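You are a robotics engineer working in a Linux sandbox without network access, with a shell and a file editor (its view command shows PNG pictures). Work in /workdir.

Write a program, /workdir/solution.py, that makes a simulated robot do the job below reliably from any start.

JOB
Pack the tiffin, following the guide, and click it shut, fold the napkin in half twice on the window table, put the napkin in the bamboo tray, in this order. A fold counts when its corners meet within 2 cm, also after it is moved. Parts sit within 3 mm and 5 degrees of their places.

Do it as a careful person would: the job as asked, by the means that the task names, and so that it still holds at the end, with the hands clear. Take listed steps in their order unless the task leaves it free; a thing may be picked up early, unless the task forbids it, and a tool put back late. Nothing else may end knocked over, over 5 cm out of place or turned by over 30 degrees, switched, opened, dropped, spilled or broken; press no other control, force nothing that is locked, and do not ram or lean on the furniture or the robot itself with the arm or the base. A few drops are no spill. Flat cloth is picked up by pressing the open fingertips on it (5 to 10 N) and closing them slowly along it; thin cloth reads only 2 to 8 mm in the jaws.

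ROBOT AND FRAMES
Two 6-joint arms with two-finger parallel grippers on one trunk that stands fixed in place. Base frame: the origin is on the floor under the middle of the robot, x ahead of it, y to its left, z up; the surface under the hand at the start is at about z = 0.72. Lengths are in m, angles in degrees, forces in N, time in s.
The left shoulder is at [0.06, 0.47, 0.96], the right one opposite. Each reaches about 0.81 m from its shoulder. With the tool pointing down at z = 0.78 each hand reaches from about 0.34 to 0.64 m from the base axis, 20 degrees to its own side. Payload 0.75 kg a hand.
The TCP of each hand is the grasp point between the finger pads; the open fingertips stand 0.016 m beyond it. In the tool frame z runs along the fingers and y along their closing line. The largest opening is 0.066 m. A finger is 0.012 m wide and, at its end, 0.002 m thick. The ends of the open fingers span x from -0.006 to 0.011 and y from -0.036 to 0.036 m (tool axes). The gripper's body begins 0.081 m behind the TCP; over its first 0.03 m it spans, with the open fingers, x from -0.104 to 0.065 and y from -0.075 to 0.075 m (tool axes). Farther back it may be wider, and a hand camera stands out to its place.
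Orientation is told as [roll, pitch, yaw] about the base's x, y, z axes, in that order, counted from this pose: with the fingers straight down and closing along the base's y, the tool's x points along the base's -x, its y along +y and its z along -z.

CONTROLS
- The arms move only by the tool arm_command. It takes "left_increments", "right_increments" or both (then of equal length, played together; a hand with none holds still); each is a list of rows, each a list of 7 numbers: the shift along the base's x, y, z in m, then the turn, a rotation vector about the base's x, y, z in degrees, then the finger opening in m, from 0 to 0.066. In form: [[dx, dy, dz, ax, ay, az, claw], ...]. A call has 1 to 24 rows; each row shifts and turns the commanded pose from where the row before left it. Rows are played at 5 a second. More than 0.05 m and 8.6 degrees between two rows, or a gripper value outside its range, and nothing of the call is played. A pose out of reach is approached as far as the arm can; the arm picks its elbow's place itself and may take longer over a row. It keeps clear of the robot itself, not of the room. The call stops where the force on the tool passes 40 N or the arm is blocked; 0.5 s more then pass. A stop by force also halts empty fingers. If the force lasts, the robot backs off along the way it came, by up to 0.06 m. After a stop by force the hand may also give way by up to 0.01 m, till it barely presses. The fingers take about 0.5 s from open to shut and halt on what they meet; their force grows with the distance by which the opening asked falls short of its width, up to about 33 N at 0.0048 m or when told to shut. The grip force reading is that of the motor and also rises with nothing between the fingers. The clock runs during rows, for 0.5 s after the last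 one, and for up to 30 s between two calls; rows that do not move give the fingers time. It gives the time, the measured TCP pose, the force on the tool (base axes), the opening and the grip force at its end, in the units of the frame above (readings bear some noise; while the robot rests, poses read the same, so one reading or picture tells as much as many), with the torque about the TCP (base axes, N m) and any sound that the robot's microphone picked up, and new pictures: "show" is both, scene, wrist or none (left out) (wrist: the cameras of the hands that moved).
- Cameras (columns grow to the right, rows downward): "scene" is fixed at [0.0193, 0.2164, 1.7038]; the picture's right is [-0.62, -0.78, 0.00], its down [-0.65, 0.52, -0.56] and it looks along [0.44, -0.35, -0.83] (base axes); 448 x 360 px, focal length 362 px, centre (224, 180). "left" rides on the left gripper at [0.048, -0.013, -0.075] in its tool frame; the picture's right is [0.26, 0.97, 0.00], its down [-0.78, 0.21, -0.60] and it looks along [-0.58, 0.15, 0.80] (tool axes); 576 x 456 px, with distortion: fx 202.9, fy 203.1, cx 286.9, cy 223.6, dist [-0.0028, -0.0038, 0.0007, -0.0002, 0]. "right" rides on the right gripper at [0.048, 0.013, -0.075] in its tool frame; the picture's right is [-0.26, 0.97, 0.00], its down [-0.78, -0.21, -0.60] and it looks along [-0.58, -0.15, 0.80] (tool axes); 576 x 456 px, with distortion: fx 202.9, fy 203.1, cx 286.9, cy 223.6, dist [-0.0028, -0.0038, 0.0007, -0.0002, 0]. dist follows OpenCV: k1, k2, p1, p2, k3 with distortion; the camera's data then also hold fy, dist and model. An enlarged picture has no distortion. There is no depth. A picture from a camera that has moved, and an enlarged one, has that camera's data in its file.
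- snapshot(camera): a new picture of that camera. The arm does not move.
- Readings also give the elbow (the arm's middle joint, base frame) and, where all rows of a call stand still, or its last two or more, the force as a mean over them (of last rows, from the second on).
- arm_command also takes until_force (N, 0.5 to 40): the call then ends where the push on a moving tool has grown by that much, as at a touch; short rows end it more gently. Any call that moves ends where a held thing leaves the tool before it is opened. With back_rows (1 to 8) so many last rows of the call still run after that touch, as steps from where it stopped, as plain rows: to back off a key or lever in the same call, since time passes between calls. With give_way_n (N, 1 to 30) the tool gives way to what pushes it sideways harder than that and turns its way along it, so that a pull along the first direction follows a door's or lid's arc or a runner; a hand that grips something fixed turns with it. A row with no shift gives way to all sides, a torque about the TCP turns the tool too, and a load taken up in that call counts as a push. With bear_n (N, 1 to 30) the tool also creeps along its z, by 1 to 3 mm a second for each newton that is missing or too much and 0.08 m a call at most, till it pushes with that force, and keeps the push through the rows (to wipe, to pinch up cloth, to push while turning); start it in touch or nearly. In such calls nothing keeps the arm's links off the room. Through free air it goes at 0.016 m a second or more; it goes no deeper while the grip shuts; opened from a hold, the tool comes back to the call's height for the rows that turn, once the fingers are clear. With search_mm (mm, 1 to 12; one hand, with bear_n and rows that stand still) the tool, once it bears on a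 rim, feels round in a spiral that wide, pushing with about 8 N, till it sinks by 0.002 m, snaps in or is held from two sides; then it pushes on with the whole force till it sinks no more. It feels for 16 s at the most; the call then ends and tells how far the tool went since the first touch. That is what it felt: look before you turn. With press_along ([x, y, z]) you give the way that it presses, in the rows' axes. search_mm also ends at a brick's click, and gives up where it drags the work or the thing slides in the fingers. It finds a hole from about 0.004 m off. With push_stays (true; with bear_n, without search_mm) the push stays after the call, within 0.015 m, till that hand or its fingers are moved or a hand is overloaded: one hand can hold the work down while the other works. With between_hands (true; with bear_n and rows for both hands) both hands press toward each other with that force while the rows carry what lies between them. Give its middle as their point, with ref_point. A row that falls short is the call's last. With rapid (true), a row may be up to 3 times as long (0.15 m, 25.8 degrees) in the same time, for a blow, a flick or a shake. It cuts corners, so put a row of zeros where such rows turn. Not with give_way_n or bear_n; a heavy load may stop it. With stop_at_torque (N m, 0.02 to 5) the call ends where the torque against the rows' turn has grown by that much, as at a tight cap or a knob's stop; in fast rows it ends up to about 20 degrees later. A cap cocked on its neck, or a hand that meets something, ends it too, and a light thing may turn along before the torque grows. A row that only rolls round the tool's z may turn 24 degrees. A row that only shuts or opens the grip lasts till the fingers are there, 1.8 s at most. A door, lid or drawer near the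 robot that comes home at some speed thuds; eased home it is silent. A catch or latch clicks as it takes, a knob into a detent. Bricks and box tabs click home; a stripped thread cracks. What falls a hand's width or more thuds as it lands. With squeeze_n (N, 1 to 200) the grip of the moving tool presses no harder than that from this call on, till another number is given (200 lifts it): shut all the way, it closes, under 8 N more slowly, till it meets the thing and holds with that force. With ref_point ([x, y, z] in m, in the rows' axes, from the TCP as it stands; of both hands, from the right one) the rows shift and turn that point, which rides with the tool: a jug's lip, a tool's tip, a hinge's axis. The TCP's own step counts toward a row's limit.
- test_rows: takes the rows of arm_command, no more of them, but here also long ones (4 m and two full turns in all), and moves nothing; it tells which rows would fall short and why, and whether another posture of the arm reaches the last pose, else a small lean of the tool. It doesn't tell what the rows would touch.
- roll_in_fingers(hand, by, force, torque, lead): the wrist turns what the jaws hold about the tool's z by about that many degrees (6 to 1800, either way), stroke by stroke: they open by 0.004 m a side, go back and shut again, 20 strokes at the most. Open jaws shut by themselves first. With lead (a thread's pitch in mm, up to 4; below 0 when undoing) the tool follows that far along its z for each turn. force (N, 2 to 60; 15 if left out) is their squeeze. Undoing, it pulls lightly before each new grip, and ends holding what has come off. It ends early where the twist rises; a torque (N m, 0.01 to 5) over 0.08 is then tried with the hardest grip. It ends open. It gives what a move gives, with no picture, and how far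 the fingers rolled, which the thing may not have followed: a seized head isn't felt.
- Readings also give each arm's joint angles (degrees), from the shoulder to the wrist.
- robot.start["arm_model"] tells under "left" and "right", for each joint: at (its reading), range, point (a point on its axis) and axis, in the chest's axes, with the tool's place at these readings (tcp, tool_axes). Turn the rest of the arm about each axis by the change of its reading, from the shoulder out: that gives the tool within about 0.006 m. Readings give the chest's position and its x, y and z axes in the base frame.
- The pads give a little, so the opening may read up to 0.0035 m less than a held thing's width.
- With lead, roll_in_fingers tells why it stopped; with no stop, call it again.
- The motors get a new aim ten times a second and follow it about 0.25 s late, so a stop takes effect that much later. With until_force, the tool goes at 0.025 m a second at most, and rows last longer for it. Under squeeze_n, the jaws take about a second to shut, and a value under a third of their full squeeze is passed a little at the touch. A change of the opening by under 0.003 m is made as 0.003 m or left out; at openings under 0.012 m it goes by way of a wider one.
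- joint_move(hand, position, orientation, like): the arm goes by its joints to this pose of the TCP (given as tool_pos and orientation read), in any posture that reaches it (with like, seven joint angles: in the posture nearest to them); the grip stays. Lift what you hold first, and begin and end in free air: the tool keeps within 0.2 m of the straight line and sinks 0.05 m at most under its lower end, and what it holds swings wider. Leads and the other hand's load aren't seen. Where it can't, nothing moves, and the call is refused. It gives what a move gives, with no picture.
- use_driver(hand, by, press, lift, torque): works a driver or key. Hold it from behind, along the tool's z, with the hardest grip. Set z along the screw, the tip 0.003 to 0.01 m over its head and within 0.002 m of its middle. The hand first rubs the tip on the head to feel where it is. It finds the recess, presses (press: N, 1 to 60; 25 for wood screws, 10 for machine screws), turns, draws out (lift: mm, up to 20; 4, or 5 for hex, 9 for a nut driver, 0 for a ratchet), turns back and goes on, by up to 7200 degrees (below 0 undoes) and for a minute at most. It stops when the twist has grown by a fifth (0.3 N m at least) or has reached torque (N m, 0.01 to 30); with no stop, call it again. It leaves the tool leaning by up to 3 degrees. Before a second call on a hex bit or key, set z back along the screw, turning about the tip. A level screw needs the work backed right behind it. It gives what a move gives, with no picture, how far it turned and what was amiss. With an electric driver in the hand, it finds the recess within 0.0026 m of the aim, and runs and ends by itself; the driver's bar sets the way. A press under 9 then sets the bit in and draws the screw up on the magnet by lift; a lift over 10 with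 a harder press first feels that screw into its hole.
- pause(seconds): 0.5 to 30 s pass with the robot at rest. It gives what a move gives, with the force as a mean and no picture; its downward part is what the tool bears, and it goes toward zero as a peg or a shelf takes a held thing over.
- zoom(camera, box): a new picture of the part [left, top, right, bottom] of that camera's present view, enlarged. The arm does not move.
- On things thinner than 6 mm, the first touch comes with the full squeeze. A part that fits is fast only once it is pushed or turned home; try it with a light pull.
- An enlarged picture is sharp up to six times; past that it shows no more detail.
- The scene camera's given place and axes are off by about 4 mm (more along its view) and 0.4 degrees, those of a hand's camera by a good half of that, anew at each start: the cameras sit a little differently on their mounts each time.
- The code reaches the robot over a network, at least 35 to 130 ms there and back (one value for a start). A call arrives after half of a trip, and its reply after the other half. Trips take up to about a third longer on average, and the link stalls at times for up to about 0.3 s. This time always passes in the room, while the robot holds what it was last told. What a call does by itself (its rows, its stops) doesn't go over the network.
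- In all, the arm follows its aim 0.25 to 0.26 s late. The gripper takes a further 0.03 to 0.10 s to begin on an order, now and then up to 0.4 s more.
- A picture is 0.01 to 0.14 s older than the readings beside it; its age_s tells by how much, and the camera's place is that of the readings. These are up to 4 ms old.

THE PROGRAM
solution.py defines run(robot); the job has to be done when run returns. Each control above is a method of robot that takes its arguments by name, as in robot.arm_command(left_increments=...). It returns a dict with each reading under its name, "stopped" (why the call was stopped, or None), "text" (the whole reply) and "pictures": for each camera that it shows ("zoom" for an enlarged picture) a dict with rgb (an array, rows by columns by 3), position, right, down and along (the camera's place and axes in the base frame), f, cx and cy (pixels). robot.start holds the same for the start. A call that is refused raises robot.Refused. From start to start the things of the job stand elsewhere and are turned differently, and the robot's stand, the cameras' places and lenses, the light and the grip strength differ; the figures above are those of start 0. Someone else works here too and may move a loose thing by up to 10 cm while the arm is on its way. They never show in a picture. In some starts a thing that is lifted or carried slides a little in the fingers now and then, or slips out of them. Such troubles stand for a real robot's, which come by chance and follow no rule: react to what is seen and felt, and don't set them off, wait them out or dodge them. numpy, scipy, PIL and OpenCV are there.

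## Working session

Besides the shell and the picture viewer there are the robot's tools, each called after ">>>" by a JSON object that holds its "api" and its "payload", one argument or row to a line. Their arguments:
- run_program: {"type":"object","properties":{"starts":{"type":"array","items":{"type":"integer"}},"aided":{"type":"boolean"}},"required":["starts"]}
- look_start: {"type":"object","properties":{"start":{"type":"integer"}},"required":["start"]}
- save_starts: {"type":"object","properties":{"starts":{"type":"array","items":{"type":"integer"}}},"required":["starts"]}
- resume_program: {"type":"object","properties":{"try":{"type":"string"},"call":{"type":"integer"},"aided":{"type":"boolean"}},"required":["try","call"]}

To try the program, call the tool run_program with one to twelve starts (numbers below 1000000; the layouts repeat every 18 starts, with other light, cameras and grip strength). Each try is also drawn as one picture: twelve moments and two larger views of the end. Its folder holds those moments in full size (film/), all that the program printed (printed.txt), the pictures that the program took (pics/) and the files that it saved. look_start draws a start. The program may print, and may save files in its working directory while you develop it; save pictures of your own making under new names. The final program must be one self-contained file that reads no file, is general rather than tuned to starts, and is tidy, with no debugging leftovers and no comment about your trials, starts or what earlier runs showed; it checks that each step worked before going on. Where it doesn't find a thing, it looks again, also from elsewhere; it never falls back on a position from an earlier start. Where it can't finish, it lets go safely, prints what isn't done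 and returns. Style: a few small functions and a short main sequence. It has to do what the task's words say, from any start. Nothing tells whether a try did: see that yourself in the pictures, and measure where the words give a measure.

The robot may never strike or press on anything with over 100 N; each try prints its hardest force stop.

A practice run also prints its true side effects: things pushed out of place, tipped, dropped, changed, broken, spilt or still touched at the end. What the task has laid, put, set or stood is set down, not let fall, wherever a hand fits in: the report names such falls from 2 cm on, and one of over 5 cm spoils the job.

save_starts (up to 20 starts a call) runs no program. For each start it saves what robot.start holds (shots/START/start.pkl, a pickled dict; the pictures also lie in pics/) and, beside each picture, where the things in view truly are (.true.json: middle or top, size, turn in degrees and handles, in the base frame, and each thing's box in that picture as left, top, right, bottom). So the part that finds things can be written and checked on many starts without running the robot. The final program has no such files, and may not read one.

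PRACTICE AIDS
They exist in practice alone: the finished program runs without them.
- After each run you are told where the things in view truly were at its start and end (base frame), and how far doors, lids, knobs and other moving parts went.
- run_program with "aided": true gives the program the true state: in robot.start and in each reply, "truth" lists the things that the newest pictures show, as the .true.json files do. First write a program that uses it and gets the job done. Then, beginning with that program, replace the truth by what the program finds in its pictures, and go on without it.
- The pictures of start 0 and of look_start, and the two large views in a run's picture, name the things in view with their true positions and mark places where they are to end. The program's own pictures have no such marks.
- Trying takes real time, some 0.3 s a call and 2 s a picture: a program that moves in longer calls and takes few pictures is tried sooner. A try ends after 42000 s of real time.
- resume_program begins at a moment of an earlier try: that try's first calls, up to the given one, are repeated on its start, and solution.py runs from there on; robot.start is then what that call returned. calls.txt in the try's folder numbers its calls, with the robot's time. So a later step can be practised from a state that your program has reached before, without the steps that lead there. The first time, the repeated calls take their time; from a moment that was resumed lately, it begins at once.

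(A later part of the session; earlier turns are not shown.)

View /workdir/runs/113_start28/m.png

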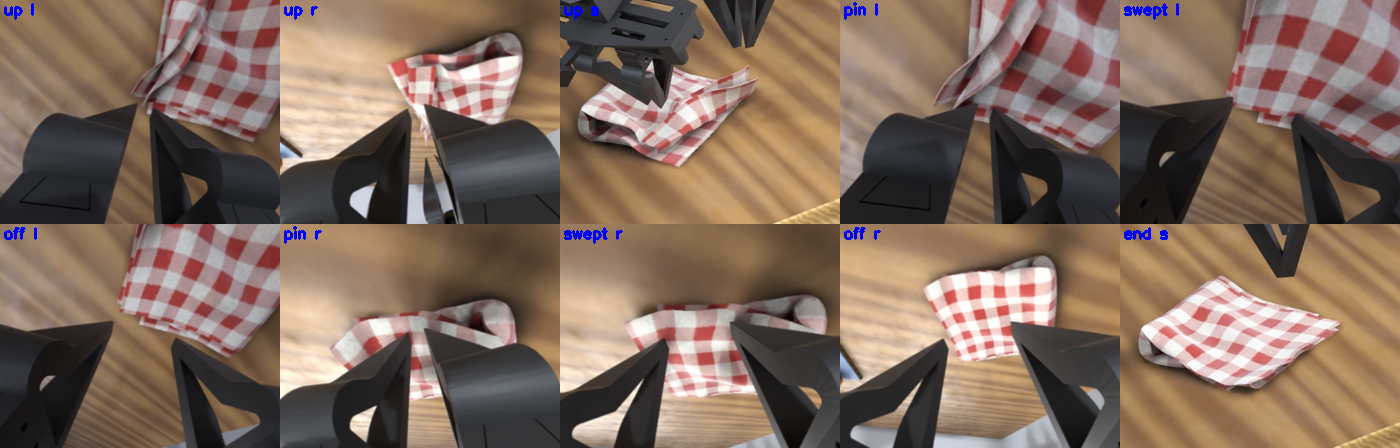

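```bash
cd /workdir; cp src/70_napkin.py old/70_napkin_G.py
cat > an10.py <<'E'
import pickle,numpy as np,runpy,sys
G=runpy.run_path('lib.py'); globals().update({k:v for k,v in G.items() if not k.startswith('__')}); D=np.radians
def redness(view, points):
    pixels = view.project(points)
    rgb = sample(view.rgb, pixels)
    return rgb @ [1, -2, 1] / (rgb.sum(-1) + 20), sample(view.free, pixels) > 0.5
def hem(view, point, outward, reach=0.04,show=0):
    steps, along = np.arange(-reach, reach, 0.001), np.arange(-CHECKS, CHECKS, 0.001)
    red, seen = redness(view, at(point, TABLE_Z + 0.002) + steps[:, None, None] * outward + along[:, None] * np.cross(UP, outward))
    count = seen.sum(1) + 1e-6
    waves = (red - ((red * seen).sum(1) / count)[:, None]) * seen @ np.exp(2j * np.pi * along / CHECKS) / count
    clear = count > 30
    if show: print((np.abs(waves)*clear*1e3).round().astype(int)[::2].tolist())
    last = np.cumsum(clear * np.clip(np.abs(waves) - 0.016, -0.012, 0.012)).argmax()
    if not 5 < last < len(steps) - 4 or not clear[last - 2:last + 4].all(): return np.nan
    return steps[last]+.0005
def find_corner(view, guess, a, b):
    for outward, other in ((a, b), (b, a)) * 2:
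        e=hem(view, guess - 0.034 * other, outward)
        if np.isnan(e): return guess*np.nan
        guess = guess + outward * e
    return guess
for run in sys.argv[1:]:
    st=pickle.load(open('runs/%s/state.pkl'%run,'rb'))
    class Rb: start=dict(pickle.load(open('shots/10/start.pkl','rb')),arm_model=st['model'])
    A={s:Arm(Rb,s) for s in('left','right')}
    for s in A: A[s].offsets,A[s].mount=st[s[0].upper()]
    tb=[o for o in st['T'] if o['name']=='blue board'][0]
    mine=lambda p:on_board(st['board'],(np.array(p)-at(tb['centre'],0))@turn(D(tb['yaw']+90)*UP))
    for e in st['log']:
        n=[o for o in e['truth'] if o['name']=='napkin']
        if not n: continue
        arm=A[e['side']]; arm.q,arm.width=e['q'],e['width']; v=View(e['pic'],arm); c=np.array([mine(p) for p in n[0]['own_corners']])
        if np.linalg.norm(c[0]-c[3])>.04: continue
        p,q=c[[0,3]].mean(0),c[[1,2]].mean(0)
        u=unit(at(p-q,0)) if gap(p,q)>.1 else heading(D(120)); w=np.cross(u,UP); o=''
        for name,t,a in (('held',p,u),('far',q,-u)):
            if t[2]>.725: continue
            f=find_corner(v,t+.008*a-.006*w,a,w); o+=' %s %s'%(name,'--' if np.isnan(f[0]) else ((f-t)@np.array([a,w]).T*1e3).round(1))
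        if '-v' in sys.argv[0] or e['tag'] in('slid',): hem(v,p-.034*w,u,show=1)
        print(run[:3],e['side'][0],e['tag'],o,(1e3*(c[3]-c[0])[:2]).round(),(1e3*(c[2]-c[1])[:2]).round())
E
python3 an10.py 111_start28 112_start28 110_start28 108_start19 108_start23 108_start18 | grep -E "held|far|\[.*,"| head -70
```

```text
111 l   held [ 6. -5.] far [-6. -4.] [ 2. -1.] [ 3. -0.]
111 l   held [ 6. -5.] far -- [ 2. -1.] [ 3. -0.]
111 l start  held [ 6. -5.] far -- [ 2. -1.] [ 3. -0.]
[22, 17, 17, 17, 19, 42, 50, 74, 82, 82, 83, 75, 52, 41, 20, 17, 18, 18, 24, 47, 42, 32, 15, 14, 8, 1, 1, 1, 1, 1, 1, 1, 1, 0, 1, 2, 2, 1, 1, 1]
111 l slid  held [ 3. -9.] far -- [ 1. -2.] [ 3. -1.]
111 l before  held [10. -8.] far -- [ 1. -2.] [ 3. -1.]
111 l in  held -- far -- [ 1. -2.] [ 3. -1.]
111 l shut  far -- [ 1. -0.] [ 2. -2.]
111 l up  far -- [ 1. -1.] [ 3. -2.]
111 l pressR  far -- [ 1. -1.] [ 3. -2.]
111 r back  far [-12.  -4.] [ 2. -0.] [ 4. -2.]
111 r overE  far -- [ 2. -0.] [ 4. -2.]
111 r pressE  far -- [ 3. -0.] [ 4. -2.]
111 r shutE  far -- [ 2. -0.] [ 4. -2.]
111 l shutE  far -- [ 2. -0.] [ 4. -2.]
112 l res  far -- [ 2. -0.] [ 4. -2.]
112 r overE  far [-10.  -3.] [ 1. -0.] [ 4. -2.]
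112 r pressE  far -- [2. 1.] [ 3. -3.]
112 r shutE  far -- [ 2. -0.] [ 3. -2.]
112 l shutE  far -- [ 2. -0.] [ 3. -2.]
112 l near  far -- [1. 1.] [ 3. -1.]
112 r near  far -- [ 1. -0.] [ 3. -1.]
112 l down  far -- [ 2. -0.] [ 3. -0.]
112 r down  far -- [ 2. -0.] [ 3. -0.]
112 l open  far -- [-3. -4.] [ 3. -0.]
112 r open  far -- [-3. -4.] [ 3. -0.]
112 l end  far -- [  3. -19.] [ 3. -0.]
112 r end  far [ -9. -28.] [  3. -19.] [ 3. -0.]
110 l res  far -- [ 1. -1.] [ 5. -3.]
110 r overE  far -- [ 1. -1.] [ 4. -3.]
110 r pressE  far -- [ 1. -0.] [ 4. -3.]
110 r shutE  far -- [ 1. -0.] [ 3. -4.]
110 l shutE  far -- [ 1. -0.] [ 3. -4.]
110 l top  far [-4. -8.] [ 1. -1.] [ 4. -2.]
110 l near  far [-5. -6.] [ 1. -1.] [ 4. -2.]
110 r near  far [ -4. -62.] [ 1. -1.] [ 4. -2.]
110 l down  far -- [ 2. -1.] [ 4. -1.]
110 r down  far -- [ 1. -1.] [ 4. -1.]
110 l open  far -- [-4. -2.] [ 4. -1.]
110 l end  far [  9. -12.] [  9. -18.] [ 4. -2.]
110 r end  far -- [  9. -18.] [ 4. -2.]
108 l   held [6. 5.] far -- [18. -4.] [ 5. -5.]
108 l   held [6. 7.] far -- [17. -4.] [ 5. -6.]
108 r   held [ 4. 10.] far [-2.  3.] [17. -4.] [ 5. -6.]
108 r   held [3. 8.] far [-3.  2.] [17. -4.] [ 5. -6.]
108 r   held [7. 7.] far -- [17. -4.] [ 5. -6.]
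108 l   held [5. 9.] far -- [17. -4.] [ 5. -6.]
108 l press  held [4. 7.] far -- [16. -4.] [ 5. -6.]
108 l gather  held -- far -- [ 30. -18.] [11.  3.]
108 l shut  held -- far -- [ 31. -18.] [10.  3.]
108 l up  held [ 12. -11.] far -- [ 33. -18.] [11.  3.]
108 l   held [ 1. -1.] far -- [-0. -1.] [6. 2.]
108 l   held [0. 0.] far -- [0. 0.] [7. 2.]
108 r   held [-1.  2.] far [-6.  3.] [0. 0.] [7. 2.]
108 r   held [-1.  1.] far [-6.  2.] [0. 0.] [7. 2.]
108 r   held [3. 1.] far -- [0. 0.] [7. 2.]
108 l   held [-1.  1.] far -- [0. 0.] [7. 2.]
108 l press  held [1. 0.] far -- [-5. -3.] [6. 3.]
108 l gather  held [  6. -20.] far -- [-5. -1.] [6. 4.]
108 l shut  held -- far -- [-5.  1.] [7. 8.]
108 l up  far -- [-8. 11.] [13. 17.]
108 l brush  far -- [-7.  9.] [41. -9.]
108 l over  far -- [-7. 12.] [ 40. -13.]
108 l over  held -- far -- [-17.  35.] [ 39. -14.]
108 l   held [ 2. -3.] far -- [-10.  -1.] [5. 6.]
108 l   held [-14.  -1.] far -- [-9. -1.] [6. 5.]
108 r   held [5. 1.] far [-7.  2.] [-9. -1.] [6. 5.]
108 r   held [ 5. -2.] far [-7.  2.] [-9. -1.] [6. 5.]
108 r   held -- far -- [-9. -1.] [6. 5.]
108 l   held [6. 2.] far -- [-9. -1.] [6. 5.]
```

```bash
cd /workdir; python3 - <<'E'
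s=open('an10.py').read()
s=s.replace("return rgb @ [1, -2, 1] / (rgb.sum(-1) + 20), sample","return np.minimum(rgb @ [1, -2, 1] / (rgb.sum(-1) + 20),CAP), sample").replace("np.abs(waves) - 0.016, -0.012, 0.012","np.abs(waves) - TH, -TH*.7, TH*.7")
s=s.replace("for run in sys.argv[1:]:","import os; CAP,TH=eval(os.environ.get('P','.12,.008'))\nfor run in sys.argv[1:]:")
s=s.replace("if '-v' in sys.argv[0] or e['tag'] in('slid',): hem(v,p-.034*w,u,show=1)","if e['tag'] in('slid',): hem(v,p-.034*w,u,show=1)\n        if e['tag'] in('back','top','near'): hem(v,q-.034*w,-u,show=1)")
open('an10.py','w').write(s)
E
python3 an10.py 111_start28 112_start28 110_start28 108_start19 108_start23 108_start18 | grep -E "held \[|far \[|\[.*,"| head -70
```

```text
111 l   held [ 6. -3.] far [-4. -1.] [ 2. -1.] [ 3. -0.]
111 l   held [ 7. -3.] far -- [ 2. -1.] [ 3. -0.]
111 l start  held [ 7. -3.] far -- [ 2. -1.] [ 3. -0.]
[22, 17, 17, 17, 19, 20, 20, 22, 21, 20, 21, 24, 23, 25, 20, 17, 18, 18, 23, 21, 22, 14, 8, 10, 8, 1, 1, 1, 1, 1, 1, 1, 1, 0, 1, 2, 2, 1, 1, 1]
111 l slid  held [ 2. -6.] far -- [ 1. -2.] [ 3. -1.]
111 l before  held [11. -5.] far -- [ 1. -2.] [ 3. -1.]
[17, 16, 15, 14, 15, 18, 35, 26, 23, 23, 24, 24, 26, 26, 14, 10, 4, 2, 2, 2, 2, 2, 2, 2, 2, 3, 3, 3, 3, 3, 4, 3, 2, 3, 3, 2, 3, 3, 3, 3]
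111 r back  far [-9. -1.] [ 2. -0.] [ 4. -2.]
112 r overE  far [-8.  1.] [ 1. -0.] [ 4. -2.]
[20, 19, 18, 15, 18, 18, 18, 26, 23, 26, 21, 18, 18, 18, 19, 16, 12, 11, 8, 5, 5, 4, 4, 4, 4, 4, 5, 5, 4, 4, 5, 4, 4, 4, 4, 3, 3, 2, 2, 2]
[0, 0, 0, 0, 0, 0, 0, 0, 0, 0, 0, 0, 0, 0, 0, 0, 0, 0, 3, 3, 2, 2, 3, 4, 5, 6, 6, 6, 6, 6, 5, 4, 3, 3, 3, 2, 2, 1, 2, 3]
112 l open  far [-23.  -6.] [-3. -4.] [ 3. -0.]
[21, 21, 17, 21, 20, 13, 16, 18, 25, 22, 20, 25, 22, 18, 18, 15, 15, 15, 9, 7, 6, 4, 4, 4, 4, 4, 4, 4, 4, 4, 4, 4, 4, 4, 4, 4, 3, 3, 4, 5]
110 l top  far [-1. -6.] [ 1. -1.] [ 4. -2.]
[10, 16, 19, 15, 8, 9, 13, 25, 24, 26, 20, 18, 18, 18, 18, 17, 9, 8, 5, 4, 4, 4, 4, 4, 3, 3, 3, 2, 2, 2, 2, 1, 1, 1, 2, 2, 2, 1, 2, 2]
110 l near  far [-4. -5.] [ 1. -1.] [ 4. -2.]
[9, 7, 16, 16, 15, 20, 26, 30, 29, 24, 24, 24, 26, 22, 17, 9, 6, 4, 3, 3, 2, 2, 2, 1, 1, 1, 1, 1, 2, 2, 2, 1, 1, 1, 2, 1, 1, 2, 2, 2]
110 l end  far [13. -7.] [  9. -18.] [ 4. -2.]
108 l   held [9. 8.] far -- [18. -4.] [ 5. -5.]
108 l   held [8. 9.] far -- [17. -4.] [ 5. -6.]
108 r   held [ 9. 12.] far [0. 5.] [17. -4.] [ 5. -6.]
108 r   held [ 8. 10.] far [-1.  4.] [17. -4.] [ 5. -6.]
108 r   held [9. 9.] far -- [17. -4.] [ 5. -6.]
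108 l   held [ 8. 10.] far -- [17. -4.] [ 5. -6.]
108 l press  held [7. 8.] far -- [16. -4.] [ 5. -6.]
108 l   held [1. 1.] far -- [-0. -1.] [6. 2.]
108 l   held [1. 2.] far -- [0. 0.] [7. 2.]
108 r   held [-1.  5.] far [-3.  5.] [0. 0.] [7. 2.]
108 r   held [6. 4.] far [-4.  5.] [0. 0.] [7. 2.]
108 r   held [1. 3.] far -- [0. 0.] [7. 2.]
108 l   held [0. 3.] far -- [0. 0.] [7. 2.]
108 l press  held [1. 3.] far -- [-5. -3.] [6. 3.]
108 l   held [4. 0.] far -- [-10.  -1.] [5. 6.]
108 l   held [5. 1.] far -- [-9. -1.] [6. 5.]
108 r   held [6. 2.] far [-4.  5.] [-9. -1.] [6. 5.]
108 r   held [8. 1.] far [-4.  5.] [-9. -1.] [6. 5.]
108 l   held [7. 2.] far -- [-9. -1.] [6. 5.]
108 l press  held [1. 3.] far -- [-9. -1.] [4. 5.]
```

```bash
cd /workdir; python3 - <<'E'
s=open('src/70_napkin.py').read()
def cut(s,a,b,new=''):
    i=s.index(a); j=s.index(b,i) if b else len(s); return s[:i]+new+s[j:]
s=cut(s,'NAPKIN, CHECKS','Box = ','''NAPKIN, CHECKS = 0.26, 0.028                   # its side, and the period of its pattern
TABLE_EDGE = 0.22                              # from the board's middle to the table's near edge
PRESS = dict(bear_n=9, press_along=[0, 0, -1])
LIGHT_PRESS = dict(PRESS, bear_n=4)
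FIRST_END, FIRST_WAY = np.array([0.372, -0.005, TABLE_Z]), np.radians(-160)      # where the first crease is laid, and from which way
SECOND_WAY = np.radians(-60)                   # the way that the second fold goes
BRUSH = ((-0.185, 0.145, 1), (-0.18, 0.13, 1), (-0.1, 0.105, 1), (-0.06, 0.085, 1), (-0.02, 0.055, 0.8), (0, 0.014, 0.6))  # way, height, lean
OVERHANG, STUB, INSET, SPAN = 0.02, 0.016, 0.014, 0.102    # the held corner: past the table, in the jaws, from its edge, from the other hand
SHORT, WIDE = 0.031, 0.007                     # how far before its mark, and how far outward, that corner is let go
START_OF_WAY = np.array([0.38, 0.0, TABLE_Z])
TURN_YAW = -np.pi
KEEL = (0.046, 0.03, 0.018)
''')
s=cut(s,'def stripes(','def survey(','''def redness(view, point, ahead, steps, across):
    """How red the table looks, and whether it is seen, on a grid of steps ahead of a point and across."""
    grid = at(point, TABLE_Z + 0.001) + steps[:, None, None] * ahead + across[:, None] * np.cross(UP, ahead)
    pixels = view.project(grid)
    rgb = sample(view.rgb, pixels)
    return rgb @ [1, -2, 1] / (rgb.sum(2) + 20), sample(view.free, pixels) > 0.5


def stripes(view, point, ahead, span):
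    """How far a point lies past the beginning of a red stripe, judged from the checks within a span of it."""
    steps, across = np.arange(-span, span, 0.001), np.arange(-0.03, 0.03, 0.001)
    red, seen = redness(view, point, ahead, steps, across)
    phases = 2 * np.pi / CHECKS * np.stack(np.meshgrid(steps, across, indexing="ij"), -1)[seen]
    waves = np.linalg.lstsq(np.c_[np.sin(phases), np.cos(phases), np.ones(len(phases))], red[seen], rcond=None)[0]
    return np.arctan2(waves[2], waves[0]) * CHECKS / (2 * np.pi)


def hem(view, point, outward):
    """How far outward of a point the checks end."""
    steps, across = np.arange(-0.045, 0.045, 0.001), np.arange(-CHECKS, CHECKS, 0.001)
    red, seen = redness(view, point, outward, steps, across)
    red, count = np.minimum(red, 0.12), seen.sum(1, keepdims=True) + 1e-6
    pattern = np.abs((red - (red * seen).sum(1, keepdims=True) / count) * seen / count @ np.exp(2j * np.pi * across / CHECKS))
    clear = count[:, 0] > 30
    last = np.cumsum(clear * np.clip(pattern - 0.01, -0.006, 0.006)).argmax()
    if not 5 < last < len(steps) - 4 or not clear[last - 2:last + 4].all():
        raise Mishap("the napkin's edge is not in sight")
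    return steps[last]


def find_corner(view, corner, *outwards):
    """The napkin's corner near a guess, between the edges that face these two ways."""
    for outward, other in (outwards, outwards[::-1]) * 2:
        corner = corner + outward * hem(view, corner - 0.034 * other, outward)
    return corner


def table_edge(arm):
    """A point of the table's free left edge, and its bearing: a line that two views show at the same place."""
    plan, slants, arm.opening = Plan((0.45, 0.32), (0.12, 0.08), 0.001), np.radians(np.arange(-4, 4.1, 0.5)), OPEN
    for x in (0.38, 0.43):
        scores = []
        for y, z in ((0.2, 0.93), (0.28, 0.9)):
            arm.move(*arm.reaching(np.array([x, y, z]), hand_pose(0)))
            view = look(arm)
            layers, seen = plan.lay(view, view.layers, TABLE_Z)
            step = np.minimum(np.linalg.norm(np.gradient(layers, axis=1), axis=2), 0.1) * cv2.erode(seen, disc(2))
            i, j = np.indices(step.shape)
            scores.append([map_coordinates(step, [i, j + slant * (i - len(i) // 2)], order=1).mean(0) for slant in slants])
        score = np.min(scores, 0)
        k, j = np.unravel_index(score.argmax(), score.shape)
        DEBUG("table", plan.xy[len(i) // 2, j], slants[k], score.max() / np.median(score))
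        if score.max() > 4 * np.median(score):
            return at(plan.xy[len(i) // 2, j], TABLE_Z), slants[k]
    raise Trouble("the table's edge is not to be found")


''')
s=s.replace('''def press_on(poses, push=PRESS):
    """Set the open fingertips on the cloth at these poses, both pressing alike."""''','''def press_on(poses, push=PRESS, level=True):
    """Set the open fingertips on the cloth at these poses; level ones press alike."""''')
s=s.replace('''    DEBUG("above", poses)
''','').replace('''    play({arm: [levelling(arm)] + [[0] * 6 + [arm.opening]] * 2 for arm in poses}, **push)
''','''    if level:
        play({arm: [levelling(arm)] + [[0] * 6 + [arm.opening]] * 2 for arm in poses}, **push)
''')
s=cut(s,'def off_hump(','def carry(')
s=s.replace('def drape(poses, ahead, end, toward, lean, loop=0.0):','def drape(poses, ahead, end, toward, lean):').replace('(end + way * (1 - 4 * loop) * heading(toward) + max(height - loop, 0.014) * UP, spin','(end + way * heading(toward) + height * UP, spin')
s=s.replace('''    arm.opening, (pos, rot), light = OPEN, pose, dict(PRESS, bear_n=4)''','''    arm.opening, (pos, rot) = OPEN, pose''').replace('light if spin else PRESS','LIGHT_PRESS if spin else PRESS').replace('* count}, **light)','* count}, **LIGHT_PRESS)').replace('FIRST_WAY, LEAN1)','FIRST_WAY, 0.25)')
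s=cut(s,'def second_fold(','def turn_napkin(','''def beside(corner, way, ahead, inward):
    """A point of the doubled napkin: ahead of an open corner along the way that it lies, and inward from its open edge."""
    return at(corner + ahead * heading(way) - inward * heading(way + np.pi / 2), TABLE_Z)


def overhang(arm, box, near):
    """Slide the doubled napkin till its left end stands out past the table's edge; give its open corner and its way."""
    edge, slant = table_edge(arm)
    out, way = heading(slant + np.pi / 2), slant - np.radians(87)
    goal = edge + (max(near + 0.15, 0.41) - edge[0]) * heading(slant) + OVERHANG * out
    corner, lies = box.middle - box.sides / 2 @ box.axes, box.angle + np.pi / 2
    for _ in range(3):
        spot = beside(corner, lies, 0.045, 0.055)
        slide_napkin(arm, tip_pose(spot, hand_pose(lies + np.pi)), beside(goal, way, 0.045, 0.055) - spot, way - lies)
        arm.move(*tip_pose(goal + 0.075 * UP, hand_pose(slant)))
        corner, lies = find_corner(look(arm), goal, -heading(way), heading(way + np.pi / 2)), way
        DEBUG("slid", corner - goal)
        if abs((corner - goal) @ out) < 0.005:
            return corner, way
    raise Mishap("the napkin does not slide to the table's edge")


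def pinch_corner(arm, corner, way):
    """Take both layers of the overhanging corner by their faces, and stand the hand up over the table."""
    def pose(ahead, height, lean=1.0):
        return tip_pose(beside(corner, way, STUB + ahead, INSET) + height * UP, hand_pose(way + np.pi / 2, lean, way))

    arm.opening = 0.026
    arm.move(*pose(-0.05, 0.06))
    arm.move(*pose(-0.035, -0.002), within=0.002)
    arm.move(*pose(-0.003, -0.001), step=0.008, within=0.0015)
    arm.opening = 0.012
    arm.move(*pose(0, 0.001), step=0.004)
    arm.grip(0.0, 2, squeeze_n=200)
    DEBUG("face", arm)
    if arm.width < 0.0005:
        raise Mishap("the napkin's corner is not in the fingers")
    sweep({arm: [pose(0.022 * share, 0.005, 1 - 0.7 * share) for share in (0, 0.5, 1)]}, 0.01)


def draw_back(left, right, corner, way, goal):
    """Press on the far end and draw the napkin back on to the table, the held corner following; give the far corner."""
    right.opening = 0.04
    pos, rot = right.reaching(beside(corner, way, 0.23, 0.075), hand_pose(way + np.radians(150)))
    right.move(*right.reaching(pos + 0.12 * UP, rot))
    press_on({right: (pos, rot)}, LIGHT_PRESS)
    ends = {right: (beside(goal, SECOND_WAY, 0.23, 0.075), hand_pose(np.pi / 2, 0.1, np.pi / 2)),
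            left: (beside(goal, SECOND_WAY, STUB + 0.006, INSET), hand_pose(SECOND_WAY + np.pi / 2, 0.25, SECOND_WAY))}
    starts = {arm: (arm.tip, arm.rot) for arm in ends}
    for share in (0.25, 0.5, 0.75, 1, 1):
        rows = {}
        for arm, (tip, rot) in starts.items():
            pos, rot = tip_pose(tip + share * (ends[arm][0] - tip), turn(share * turn_between(rot, ends[arm][1])) @ rot)
            rows[arm] = [[*at(pos - arm.pos, 0) / 6, *np.degrees(turn_between(arm.rot, rot)) / 6, arm.opening]] * 6
        play(rows, **LIGHT_PRESS)
    lift_off([right], 0.016)
    lift_off([left], 0.006)
    right.move(*right.reaching(right.tip + 0.07 * UP, right.rot))
    return find_corner(look(right), beside(goal, SECOND_WAY, NAPKIN, 0), heading(SECOND_WAY), heading(SECOND_WAY + np.pi / 2))


def pinch_end(arm, rot, end, way):
    """Pinch up the hem near this point of it: one fingertip holds the cloth still while the other gathers it."""
    ahead, arm.opening = heading(way), OPEN
    arm.move(*arm.reaching(end + 0.035 * ahead + 0.06 * UP, rot))
    shift = hem(look(arm), beside(end, way, 0, -0.022), -ahead)
    DEBUG("end", shift)
    arm.opening = 0.034
    press_on({arm: tip_pose(end + (0.016 - shift) * ahead, rot)})
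    widths = [*np.arange(0.03, 0.0105, -0.004), 0, 0]
    play({arm: [[*0.002 * ahead, 0, 0, 0, width] for width in widths] + [[0] * 7] * 2}, **PRESS)
    arm.opening = 0.0
    lift_off([arm], 0.01)
    if arm.width < 0.0005:
        raise Mishap("the napkin's hem is not in the fingers")


def lay_over(left, right, rots, far, way):
    """Lift the held hem, which draws the far end nearer, and set it down just short of that end."""
    starts = {arm: arm.tip for arm in rots}

    def poses(share, height):
        ends = {left: beside(far, way, -SHORT, INSET - WIDE), right: beside(far, way, -SHORT - 0.015, INSET - WIDE + SPAN)}
        return {arm: arm.reaching(at(start + share * (ends[arm] - start), TABLE_Z + height + 0.004 * (arm is right)), rots[arm], way)
                for arm, start in starts.items()}

    def through(*places):
        sweep({arm: [poses(*place)[arm] for place in places] for arm in starts}, 0.015)

    far = far - 0.052 * heading(way)
    through((0, 0.04), (0, 0.09), (0, 0.12), (0.2, 0.11), (0.45, 0.09))
    far = find_corner(look(left), far, heading(way), heading(way + np.pi / 2))
    DEBUG("far", far, way)
    through((0.75, 0.055), (0.95, 0.025))
    settle(poses(1, 0.011), 0.002)
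    DEBUG("set", far, way)
    for arm in starts:
        arm.opening = 0.012
    play({arm: [[0] * 6 + [arm.opening]] * 2 for arm in starts})
    sweep({arm: [arm.reaching(arm.tip + 0.008 * heading(way) + rise * UP, arm.rot, way) for rise in (0.03, 0.05)] for arm in starts}, 0.01)
    return far


def smooth(arm, spot, way):
    """Hold the cloth down with one fingertip while the other strokes the standing hem flat."""
    arm.opening = 0.012
    press_on({arm: arm.reaching(spot, hand_pose(way + np.pi / 2, 0.06, way), way)}, LIGHT_PRESS, level=False)
    widths = np.arange(0.018, 0.05, 0.006)
    play({arm: [[*0.003 * heading(way), 0, 0, 0, width] for width in widths]}, **LIGHT_PRESS)
    arm.opening = widths[-1]
    lift_off([arm], 0.016)


def second_fold(left, right, box, near):
    """Take the doubled napkin's left end in both hands and lay it on the other end."""
    corner, way = overhang(left, box, near)
    pinch_corner(left, corner, way)
    far = draw_back(left, right, corner, way, beside((max(near + 0.02, 0.29), 0.135, 0), SECOND_WAY, 0, -NAPKIN / 2))
    way = bearing(far - beside(left.tip, SECOND_WAY, 0, -INSET))
    DEBUG("back", far, way)
    rots = {left: hand_pose(way + np.pi / 2, -0.3, way + np.pi / 2), right: hand_pose(way + np.pi / 2, 0.45, way + np.pi / 2)}
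    left.move(*tip_pose(at(left.tip, TABLE_Z + 0.01), rots[left]), step=0.01)
    pinch_end(right, rots[right], beside(far, way, -NAPKIN, INSET + SPAN), way)
    far = lay_over(left, right, rots, far, way)
    right.move(*right.reaching(right.tip + 0.08 * UP - 0.04 * heading(way + np.pi / 2), right.rot))
    DEBUG("up", far, way)
    smooth(left, beside(far, way, -SHORT - 0.018, 0.015), way)
    DEBUG("folded", far, way)


''')
s+='''

def folds(box):
    """How often the napkin is folded, by its size; None if it lies in no such shape."""
    for count, sides in enumerate(((1, 1), (0.5, 1), (0.5, 0.5))):
        if np.abs(box.sides - NAPKIN * np.array(sides)).max() < 0.03:
            return count


def fold_napkin(left, right, near):
    """Fold the napkin twice, going by how it is seen to lie; give its box."""
    box, view = survey(left, np.array([near + 0.2, 0.1, TABLE_Z]))
    for _ in range(8):
        guess, angle = box.middle, box.angle
        if folds(box) is None:
            raise Trouble("the napkin is crumpled")
        if folds(box) == 2:
            return box
        try:
            if folds(box) == 1:
                second_fold(left, right, box, near)
                guess, angle = beside(left.tip, SECOND_WAY, -0.03, 0.05), SECOND_WAY + np.pi / 2
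            elif line_ends(left, right, box):
                first_fold(left, right, box, 1 if abs(stripes(view, box.middle, box.axes[0], 0.1)) < CHECKS / 4 else -1)
                guess, angle = FIRST_END - 0.06 * heading(FIRST_WAY), FIRST_WAY
            else:
                guess = np.array([max(0.39, near + 0.16), 0.08, TABLE_Z])
                shift = guess - box.middle
                slide_napkin(left, left.reaching(box.middle + 0.07 * unit(shift), hand_pose(wrap(bearing(shift), np.pi))), shift)
        except Mishap as mishap:
            DEBUG("mishap", mishap)
            retire(right)
            retire(left)
        park(right)
        box, view = survey(left, guess, angle)
    raise Trouble("the napkin does not let itself be folded")


def stow_napkin(left, bench, box):
    """Turn the folded napkin toward the tray and draw it in."""
    right = bench.arm
    turn_napkin(left, box)
    park(left)
    tray = bench.all("tray")[0]
    inspect(bench, tray)
    box, _ = survey(right, START_OF_WAY, np.pi)
    put_napkin(right, box, tray)
'''
open('src/70_napkin.py','w').write(s)
E
cat src/50_things.py | sed -n 120,206p; sed -n 1,140p src/60_tiffin.py
```

```text
def candidates(kind, views, plan, floor, most):
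    """Things of a kind at the places and turns where the views' edges suit its plan best."""
    shape, scores = SHAPES[kind], []
    field = edge_field(views, plan, floor + shape.height)
    yaws = np.radians({"roti": np.arange(0, 180, 10), "tray": np.arange(-45, 45, 3)}.get(kind, [0]))
    for yaw in yaws:
        local = plan.stencil(np.hypot(*shape.core) + shape.radius + 0.004, yaw)
        along, across = (np.sign(axis) * np.maximum(np.abs(axis) - half, 0) for axis, half in zip(local, shape.core))
        band = np.abs(np.hypot(along, across) - shape.radius) < 0.0017
        twice = 2 * (np.arctan2(across, along) + yaw)
        scores.append(mean_under(field.real, band * np.cos(twice)) + mean_under(field.imag, band * np.sin(twice)))
    score, turns = np.max(scores, 0), np.argmax(scores, 0)
    peaks = np.argwhere((score == cv2.dilate(score, disc(5))) & (score > 0.15))
    peaks = sorted(map(tuple, peaks), key=lambda peak: -score[peak])[:most]
    return [Thing(kind, at(plan.xy[peak], floor[peak] + shape.height), yaws[turns[peak]]) for peak in peaks]


class Bench:
    """The board and the things on and round it, as last seen; of the stack, only its top and what lies in that."""
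    HOLLOW = ("tray", "red tin", "green tin")

    def __init__(self, arm, board):
        self.arm, self.board, self.things, self.hold = arm, board, [], None

    def all(self, kind):
        return [thing for thing in self.things if thing.kind == kind]

    def contents(self, tin):
        return [thing for thing in self.things if thing.small and not tin.small and gap(thing.pos, tin.pos) < 0.05]

    def floor(self, xy, small=False):
        """The height on which a thing would stand at these points; a small one may lie in the tray or a tin."""
        local = (xy - self.board[:2]) @ turn(self.board[2] * UP)[:2, :2]
        level = np.where((np.abs(local) < BOARD_HALF).all(-1), BOARD_Z, TABLE_Z)
        for thing in self.things:
            if small and thing.kind in self.HOLLOW:
                inside = thing.distance(np.concatenate([xy, 0 * xy[..., :1]], -1)) < -0.012
                level = np.maximum(level, inside * (thing.pos[2] - thing.shape.height + FLOOR))
        return level

    def overlap(self, thing, other):
        if thing.small and other.kind in self.HOLLOW:
            return False
        return other.distance(at(thing.pos, 0)) < min(thing.shape.radius + thing.shape.core[1], TIN_RADIUS) - 0.008

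    def search(self, kind, views, centre, half, others, level=None):
        """The things of a kind that these views show near a point, apart from the others; the surest first."""
        plan, shape, found, kept = Plan(centre[:2], half, 0.002), SHAPES[kind], [], []
        floor = self.floor(plan.xy, shape.count > 1) if level is None else np.full(plan.xy.shape[:2], level)
        for thing in candidates(kind, views, plan, floor, 6 + 6 * shape.count):
            if thing.stain(views) < 0.13:
                near = [view for view in views if gap(view.pos, thing.pos) < 1.7 * (view.pos[2] - thing.pos[2])]
                found.append((thing.fit(near or views).support - 3 * max(0, thing.stain(views) - 0.04), thing))
        DEBUG("search", kind, found)
        for merit, thing in sorted(found, key=lambda entry: -entry[0]):
            if merit > (0.45 if thing.small else 0.2) and not any(self.overlap(thing, other) for other in others + kept):
                kept.append(thing)
        return kept

    def seek(self, thing, views, half):
        """The likeliest sighting of a thing near where it was, or None."""
        others = [other for other in self.things if gap(other.pos, thing.pos) > (0 if thing.small else 0.05)]
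        foot = thing.pos[2] - thing.shape.height
        found = self.search(thing.kind, views, thing.pos, half, others, foot if foot > BOARD_Z + 0.02 and not thing.small else None)
        return found[0] if found else None

    def update(self, thing, sighting):
        for food in self.contents(thing):
            food.pos = food.pos + at(sighting.pos - thing.pos, 0)
        thing.pos, thing.rot, thing.support = sighting.pos, turn(sighting.yaw * UP), sighting.support

    def confirm(self, thing, view):
        """Find a thing again in a close view, where it was or near there; tell whether it is seen."""
        guesses = [thing.pos]
        if thing.small and thing.pos[2] < BOARD_Z + 0.03:
            levels = set(self.floor(thing.pos[:2] + ring(0.02, 0, 8)[:, :2], True))
            guesses = [view.ground(view.project(thing.pos), level + thing.shape.height) for level in levels]
        sightings = [Thing(thing.kind, pos, thing.yaw).fit([view], reach=reach) for pos in guesses for reach in (0.003, 0.008)]
        if max(sighting.support for sighting in sightings) < 0.65:
            sightings += [other for other in [self.seek(thing, [view], 0.14)] if other and other.support > 0.7]
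        best = max(sightings, key=lambda sighting: sighting.support)
        DEBUG("confirm", thing, best)
        wedged = thing.kind == "roti" and thing.pos[2] > BOARD_Z + 0.03 and best.stain([view]) < 0.045   # its sides hardly show
        seen = best.support > (0.12 if wedged else 0.35)
        if seen:
            self.update(thing, best)
        return seen

# ---------------------------------------------------------------- handling

# wall: how far from its middle a thing is pinched; level: the fingertips' height over its origin;
# widths: what the jaws read on it; squeeze: the force to hold it with; lean: the best lean of the hand;
# play: how far it may sit from where it was taken, in tool axes (three shifts and three turns).
Grip = namedtuple("Grip", "wall level openings widths squeeze lean play")
TIN_GRIP = Grip(0.055, -0.024, (0.024, 0.014), (0.001, 0.008), 200, 0, (0.01, 0.01, 0.002, 0.02, 0.02, 0.02))
GRIPS = {
    "red tin": TIN_GRIP, "green tin": TIN_GRIP,
    "lid": Grip(0, 0.009, (0.045,), (0.014, 0.030), 200, 0, (0.01, 0.001, 0.002, 0.01, 0.03, 0.01)),
    "roti": Grip(0, -0.001, (0.038, 0.030), (0.014, 0.027), 8, 0, (0.01, 0.001, 0.0003, 0.002, 0.005, 0.01)),
    "laddoo": Grip(0, -0.002, (0.054, 0.043), (0.028, 0.040), 8, 0.26, (0.01, 0.0005, 0.002, 0.01, 0.01, 0.01)),
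}


def hand_points(opening):
    """Points on the fingers, the gripper's body and the cameras in tool axes, and the room that each needs."""
    fingers = [(0.004 + x * (0.006 + 0.3 * up), side * (opening / 2 + y * (0.002 + 0.3 * up)), 0.016 - up)
               for up in np.arange(0, 0.08, 0.006) for x in (-1, 0, 1) for y in (0, 1) for side in (-1, 1)]
    body = [(x, y, z) for x in np.linspace(-0.104, 0.065, 9) for y in np.linspace(-0.075, 0.075, 7) for z in (-0.081, -0.11)]
    body += [(x, y, z) for x, z in ((0.065, -0.07), (0.035, -0.06), (-0.16, -0.13)) for y in (-0.02, 0.01, 0.04)]
    return np.array(fingers + body), np.r_[np.zeros(len(fingers)), np.full(len(body), 0.005)]


def room(bench, thing, pose, opening):
    """The least gap between the hand at a pose and all but this thing."""
    points, needs = hand_points(opening)
    points = pose[0] + points @ pose[1].T
    gaps = [other.distance(points) for other in bench.things if other is not thing and gap(other.pos, pose[0]) < 0.3]
    local, own = [(p - at(bench.board, TABLE_Z)) @ turn(bench.board[2] * UP) for p in (points, thing.pos)]
    foot = max(0.195, own[0] + 0.03)                                  # the guide leans back behind the board
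    gaps += [0.87 * (foot + 0.55 * local[:, 2] - local[:, 0]), local[:, 2]]
    return (np.min(gaps, 0) - needs).min()


def away(rot):
    """The way by which a hand comes and goes: along its fingers, but steeper if they lean far."""
    return unit(UP - rot[2, 1] * rot[:, 1] - rot[:, 2])


def feasible(bench, thing, pose, opening):
    """Whether the hand can come to a pose, touching nothing but with the very fingertips."""
    way = [(pose[0] + back * away(pose[1]), pose[1]) for back in (0, 0.02, 0.05, 0.09)]
    return (all(room(bench, thing, step, opening) > least for step, least in zip(way, (-0.004, 0, 0, 0)))
            and all(bench.arm.posture(*step, 0.02) is not None for step in way))


def inner_pose(food, point, yaw, tin):
    """The hand's orientation at a point in a tin: it leans clear of the wall."""
    outward, share = bearing(point - tin.pos), min(1.0, gap(point, tin.pos) / 0.022)
    if food.kind == "roti":
        return hand_pose(wrap(yaw, np.pi), 0.07 * share, outward)
    return hand_pose(outward, GRIPS[food.kind].lean * share, outward)


def plan_grasp(bench, thing, goal=None):
    """The best pose and opening to take a thing, or None; with a goal, such that it can be set down level there."""
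    arm, grip, plans = bench.arm, GRIPS[thing.kind], []
    for tin in bench.things:
        if tin.kind.endswith("tin") and thing in bench.contents(tin):
            return *tip_pose(thing.pos + grip.level * UP, inner_pose(thing, thing.pos, thing.yaw, tin)), grip.openings[-1]
    yaws = thing.yaw + np.arange(0, 2 * np.pi, np.pi if thing.kind == "roti" else np.pi / 10)
    leans = np.arange(0, 0.25 if goal is not None and thing.kind == "roti" else 0.95, 0.1)
    for yaw, wall, lean in product(yaws, {grip.wall, -grip.wall}, leans):
        tip = thing.pos + wall * heading(yaw + np.pi / 2) + grip.level * UP
        for side in (0,) if not lean else np.arange(4) * np.pi / 2 if thing.small and lean < 0.45 else (0, np.pi):
            pose, tilt = tip_pose(tip, hand_pose(yaw, lean, yaw + side)), gap(lean * heading(side), (grip.lean, 0))
            twist = abs(wrap(yaw - bearing(tip - arm.shoulder))) + 0.5 * abs(wrap(yaw - bearing(-arm.rot[:, 0])))
            plans += [(min(room(bench, thing, pose, opening), 0.006) + 0.15 * opening - 0.012 * tilt - 0.0006 * twist, pose, opening)
                      for opening in grip.openings]
    for _, (pos, rot), opening in sorted(plans, key=lambda plan: -plan[0]):
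        arrives = goal is None or thing.small or arm.posture(pos + goal - thing.pos + 0.03 * UP, rot, 0.06) is not None
        if arrives and feasible(bench, thing, (pos, rot), opening):
            return pos, rot, opening
    return None


def travel(bench, pos, rot):
    """Go up, across above everything, and down to a pose."""
    arm, height = bench.arm, max(thing.pos[2] + thing.shape.top for thing in bench.things) + 0.055
    if gap(arm.pos, pos) > 0.04 or np.linalg.norm(turn_between(arm.rot, rot)) > 0.3:
        if arm.tip[2] < height - 0.015:
            arm.move(*arm.reaching(at(arm.tip, height), arm.rot))
        arm.move(*arm.reaching(at(pos + rot @ TIP, max(height, (pos + rot @ TIP)[2])), rot))
    arm.move(pos, rot, within=0.002)


def look_down(bench, point, height, turned=0.0):
    """A view from the hand's camera, set right above a point."""
    arm, yaw = bench.arm, bearing(point - bench.arm.shoulder) + turned
    spot = arm.shoulder + limited(at(point + 0.005 * heading(yaw) - arm.shoulder, 0), 0.62)
    arm.opening = OPEN
    travel(bench, *arm.reaching(at(spot, height), hand_pose(yaw)))
    return look(arm)


def recover(bench, thing):
    """Look for a thing from above: round where it was, and then all over the board."""
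    height = max(other.pos[2] + other.shape.top for other in bench.things) + 0.1
    views = [look_down(bench, thing.pos, height, turned) for turned in (0, 1.2)]
    sighting = bench.seek(thing, views, 0.2)
    if not sighting:
        sighting = bench.seek(thing, views + survey_board(bench.arm, bench.board), 0.5)
    if not sighting:
        raise Trouble(f"the {thing.kind} is not to be found")
    bench.update(thing, sighting)


def inspect(bench, tin, *foods):
    """Look straight down on a tin, and see where it and these things in it are."""
    view = look_down(bench, tin.pos, tin.pos[2] + 0.055)
    for thing in (tin, *foods):
        if not bench.confirm(thing, view):
            recover(bench, thing)
    DEBUG("inspect", (tin, *foods))


class Hold:
    """A thing in the fingers, and where it sits in them."""

    def __init__(self, arm, thing):
        self.arm, self.thing, self.grip = arm, thing, GRIPS[thing.kind]
        self.pos, self.rot = (thing.pos - arm.pos) @ arm.rot, arm.rot.T @ thing.rot
        self.pos[1], self.upright = np.sign(self.pos[1]) * self.grip.wall, arm.rot

    def firm(self):
        return self.grip.widths[0] < self.arm.width < self.grip.widths[1]

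    def check(self):
        if not self.firm():
            raise Mishap(f"the {self.thing.kind} is not in the fingers")

    def measure(self):
        """Look where it sits now; give the view, with the thing blotted out."""
        self.check()
        view = look(self.arm)
        seen = Thing(self.thing.kind, view.from_tool(self.pos))
        seen.rot = view.tool @ self.rot
        if seen.fit([view], np.array(self.grip.play), view.tool).support > 0.2:
```

```bash
cd /workdir; cat t16.py | head -20; cat build.sh; cat > t_h.py <<'E'
def hooks(d):
    L,R=d.L,d.R; d.ims=[]; d.stage=1; m=lambda v:str((np.array(v)*1e3).round().astype(int).tolist()).replace(' ',''); p=lambda *a:print(*a,end=' ')
    def add(im,tag):
        im=cv2.resize(im[...,::-1].clip(0,255).astype(np.uint8),(280,224)); cv2.putText(im,tag,(3,14),0,.5,(255,0,0),2); d.ims.append(im); n=(len(d.ims)+4)//5
        cv2.imwrite('m.png',np.vstack([np.hstack((d.ims+[d.ims[0]*0]*5)[5*i:5*i+5]) for i in range(n)]))
    def cam(A,tag): add(d.look(A,tag).rgb[20:360,75:500],tag)
    def pic(tag,h=.12): add(d.scene(at(corners(d).mean(0),.74),h)['pictures']['zoom']['rgb'],tag)
    def mx(): c=corners(d); return round(1e3*max(np.linalg.norm(u-q) for u in c for q in c))
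    def pairs(way):
        c=corners(d); B=np.array([heading(way),heading(way+np.pi/2)]); i=np.argsort(c@heading(way)); a,b=sorted(i[:2]),sorted(i[2:]); d.order=(a,b)
        return m([B@(c[a[1]]-c[a[0]]),B@(c[b[1]]-c[b[0]])])
    def four(way):
        c=corners(d); B=np.array([heading(way),heading(way+np.pi/2),UP]); a,b=getattr(d,'order',([0,3],[1,2])); return m((c[a+b]-c[b].mean(0))@B.T)
    def dbg(tag,*a):
        if DRY:
            if tag in('face','back','far','set','up','folded','mishap'): print(tag,*['%s %s q%s l%d'%(A.side[0],m(A.tip),np.degrees(A.q).round().astype(int),np.degrees(np.arccos(-A.rot[2,2]))) for A in (L,R)],a if tag=='mishap' else '')
            return
        if tag=='survey': return p('box',m(a[0].middle[:2]),m(a[0].sides),round(np.degrees(a[0].angle)))
        if tag=='hover': return np.linalg.norm(list(a[0].values()))>.008 and p('hov',m([v[:2] for v in a[0].values()]))
        if tag=='pressed': return p(''.join('%s%+.0f'%(A.side[0],v*1e3) for A,v in a[0].items()))
        if tag=='shut': return p('w',*['%.1f'%(A.width*1e3) for A in a[0]])
        if tag=='table': return p('table',m(a[0][1]),'%.1f %.0f'%(np.degrees(a[1]),a[2]))
        if tag=='slid': return p('slid',m(a[0][:2]),pairs(D(-87)))
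        if tag=='face': cam(L,tag); return p('face %.1f'%(L.width*1e3),pairs(D(-87)))
        if tag=='back': return p('back %.0f'%np.degrees(a[1]),pairs(a[1]))
        if tag=='end': return p('end',m(a[0]))
        if tag=='far': return p('Rw %.1f'%(R.width*1e3),'far',m(a[0][:2]))
        if tag=='set': cam(L,tag); return p('set',four(a[1]))
        if tag=='up': return cam(L,tag)
        if tag=='folded': d.look(L); pic(tag); return print('\n  F2',four(a[1]),'MAX',mx(),'t=%.0f'%L.reply['t'])
        if tag=='mishap': pic(tag,.2); return print('MISHAP',a[0])
        if tag=='left':
            d.look(R if d.stage==3 else L)
            if d.stage==1: pic('fold1',.18); print('\n  F1',pairs(a[0]+np.pi/2))
            if d.stage==2: p('turned',mx())
            if d.stage==3: cam(R,'tray'); print('TRAY MAX',mx(),m((corners(d).mean(0)-d.true('bamboo tray')[0]['centre'])),'t=%.0f'%R.reply['t'])
            d.stage+=1
    def look(arm): return d.look(arm)
    globals().update(DEBUG=dbg,look=look)
    if DRY:
        y=float(os.environ.get('YAW',0)); bx=lambda p,s,a:Box(p,np.array(s),a,turn(a*UP).T[:2]); d.boxes=[bx(P(*eval(os.environ.get('AT','.4,.07')),.72),(.26,.26),y),bx(P(.417,.01,.72),(.13,.26),FIRST_WAY+y/3),bx(P(.40,.045,.72),(.13,.13),SECOND_WAY+np.pi/2),bx(START_OF_WAY,(.13,.13),np.pi)]
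        class Fake:
            def __init__(s,*a): pass
            def box(s,n): return d.boxes.pop(0)
            def recentre(s,b): return b.middle
        def srv(arm,guess,near=0,inner=survey):
            b=d.boxes[0]; print('survey',m(guess),m(b.middle),round(np.degrees(near))); return inner(arm,b.middle,near)
        globals().update(survey=srv,Cloth=Fake,stripes=lambda *a:0,hem=lambda *a:0,table_edge=lambda arm:(arm.move(*arm.reaching(P(.38,.28,.9),hand_pose(0))),(P(.45,float(os.environ.get('Y',.3)),TABLE_Z),0))[1])
E
cat > t55.py <<'E'
def run(robot):
    d=Dev(robot); L,R=d.L,d.R; hooks(d)
    try:
        park(L)
        if DRY: park(R); near=float(os.environ.get('NEAR',.21)); bench=Bench(R,P(near+.22,-.47,0)); bench.things=[Thing('tray',P(*eval(os.environ.get('TRAY','.36,-.28')),.749),0)]; globals().update(inspect=lambda b,t:look_down(b,t.pos,.8))
        else:
            bench,views=take_stock(R); calibrate_both(L,bench,views); d.board=bench.board; near=bench.board[0]-TABLE_EDGE; print('near %.3f'%near,end=' ')
        stow_napkin(L,bench,fold_napkin(L,R,near))
        for A in (L,R): retire(A)
    except Trouble as e: print('TROUBLE',e)
    finally: d.save()
E
cat t_common.py t_h.py t55.py > t.py; ./build.sh t.py; DRY=1 python3 dry.py 10;  DRY=1 Y=.35 NEAR=.28 python3 dry.py 10
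```

```text
VAR=eval(open('/workdir/var.txt').read())
def run(robot):
    k=int(open('/workdir/k.txt').read() or 0); DRY or open('/workdir/k.txt','w').write(str(k+1)); V=VAR[int(os.environ.get('K',k))%len(VAR)]; print(V,end=' '); globals().update(V)
    d=Dev(robot); L,R=d.L,d.R; hook(d)
    try:
        L.move(P(.3,.3,.95)); d.calib(); b=d.board.copy(); calibL(d); napkin_steps(d,V.get('steps',(1,2,3)))
    except Trouble as e:
        print("TROUBLE",e)
        if DRY: print(np.degrees(R.q),R.pos,np.degrees(L.q),L.pos); raise
    finally: d.save()
#!/bin/bash
# usage: build.sh [tail]   (default: src/90_main.py)
cd /workdir; cat src/[1-8]*.py > lib.py; cat lib.py ${1:-src/90_main.py} > solution.py; python3 -m py_compile solution.py
survey [410,100,720] [400,70,720] 0
  [near! call 6 hands 1 trunk 99 table 99]
  [near! call 7 hands 0 trunk 99 table 99]
  [near! call 8 hands 0 trunk 99 table 86]
  [near! call 9 hands 0 trunk 99 table 71]
  [near! call 10 hands 0 trunk 99 table 51]
  [near! call 11 hands 0 trunk 99 table 50]
  [near! call 12 hands 0 trunk 99 table 50]
  [near! call 13 hands 0 trunk 99 table 50]
  [near! call 14 hands 1 trunk 99 table 72]
  [near! call 15 hands 1 trunk 99 table 72]
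  [near! call 16 hands 0 trunk 99 table 71]
  [near! call 17 hands 0 trunk 55 table 60]
  [near! call 18 hands 1 trunk 51 table 51]
  [near! call 19 hands 0 trunk 51 table 51]
  [near! call 20 hands 0 trunk 19 table 51]
  [near! call 21 hands 0 trunk 18 table 99]
survey [428,16,720] [417,10,720] -160
face l [398,304,722] q[ -3  45 120  81  58 -73] l57 r [310,-330,951] q[ 29 -10 120   0  71  57] l0 
back l [401,174,739] q[ 38  33 107  11  29  59] l13 r [453,-37,834] q[ 47  53  45   4  78 -44] l5 
  [near! call 67 hands 29 trunk 7 table 39]
far l [439,116,811] q[36 47 63 16 78 62] l17 r [352,63,826] q[ 66  44  67 -20  48  48] l26 
set l [486,43,731] q[37 63 50 25 62 54] l23 r [390,5,736] q[ 60  48  81 -24  31  48] l25 
up l [490,37,782] q[37 60 46 24 68 57] l23 r [360,-23,869] q[ 61  27  89 -19  42  43] l25 
folded l [471,47,750] q[45 62 44  1 72 75] l2 r [360,-23,869] q[ 61  27  89 -19  42  43] l25 
survey [413,48,720] [400,45,720] 30
survey [380,0,720] [380,0,720] 180
dry ok 240.80000000000027 130
survey [480,100,720] [400,70,720] 0
  [near! call 6 hands 1 trunk 99 table 99]
  [near! call 7 hands 0 trunk 99 table 99]
  [near! call 8 hands 0 trunk 99 table 86]
  [near! call 9 hands 0 trunk 99 table 71]
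  [near! call 10 hands 0 trunk 99 table 51]
  [near! call 11 hands 0 trunk 99 table 50]
  [near! call 12 hands 0 trunk 99 table 50]
  [near! call 13 hands 0 trunk 99 table 50]
  [near! call 14 hands 1 trunk 99 table 72]
  [near! call 15 hands 1 trunk 99 table 72]
  [near! call 16 hands 0 trunk 99 table 71]
  [near! call 17 hands 0 trunk 55 table 60]
  [near! call 18 hands 1 trunk 51 table 51]
  [near! call 19 hands 0 trunk 51 table 51]
  [near! call 20 hands 0 trunk 19 table 51]
  [near! call 21 hands 0 trunk 18 table 99]
survey [428,16,720] [417,10,720] -160
face l [418,354,721] q[-11  47 114  72  62 -69] l57 r [310,-330,951] q[ 29 -10 120   0  71  57] l0 
back l [411,174,739] q[ 37  34 105  11  30  58] l13 r [464,-39,833] q[ 46  53  46   4  75 -45] l7 
far l [448,116,810] q[36 49 59 16 79 62] l17 r [362,63,826] q[ 65  45  66 -20  49  47] l26 
set l [496,44,731] q[36 63 49 27 60 51] l24 r [400,5,736] q[ 59  49  79 -23  32  46] l25 
up l [500,37,781] q[36 60 45 25 67 55] l24 r [370,-23,869] q[ 60  28  88 -19  42  41] l26 
folded l [484,44,753] q[44 65 37  1 74 74] l3 r [370,-23,869] q[ 60  28  88 -19  42  41] l26 
survey [426,45,720] [400,45,720] 30
survey [380,0,720] [380,0,720] 180
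dry ok 245.20000000000033 134
```

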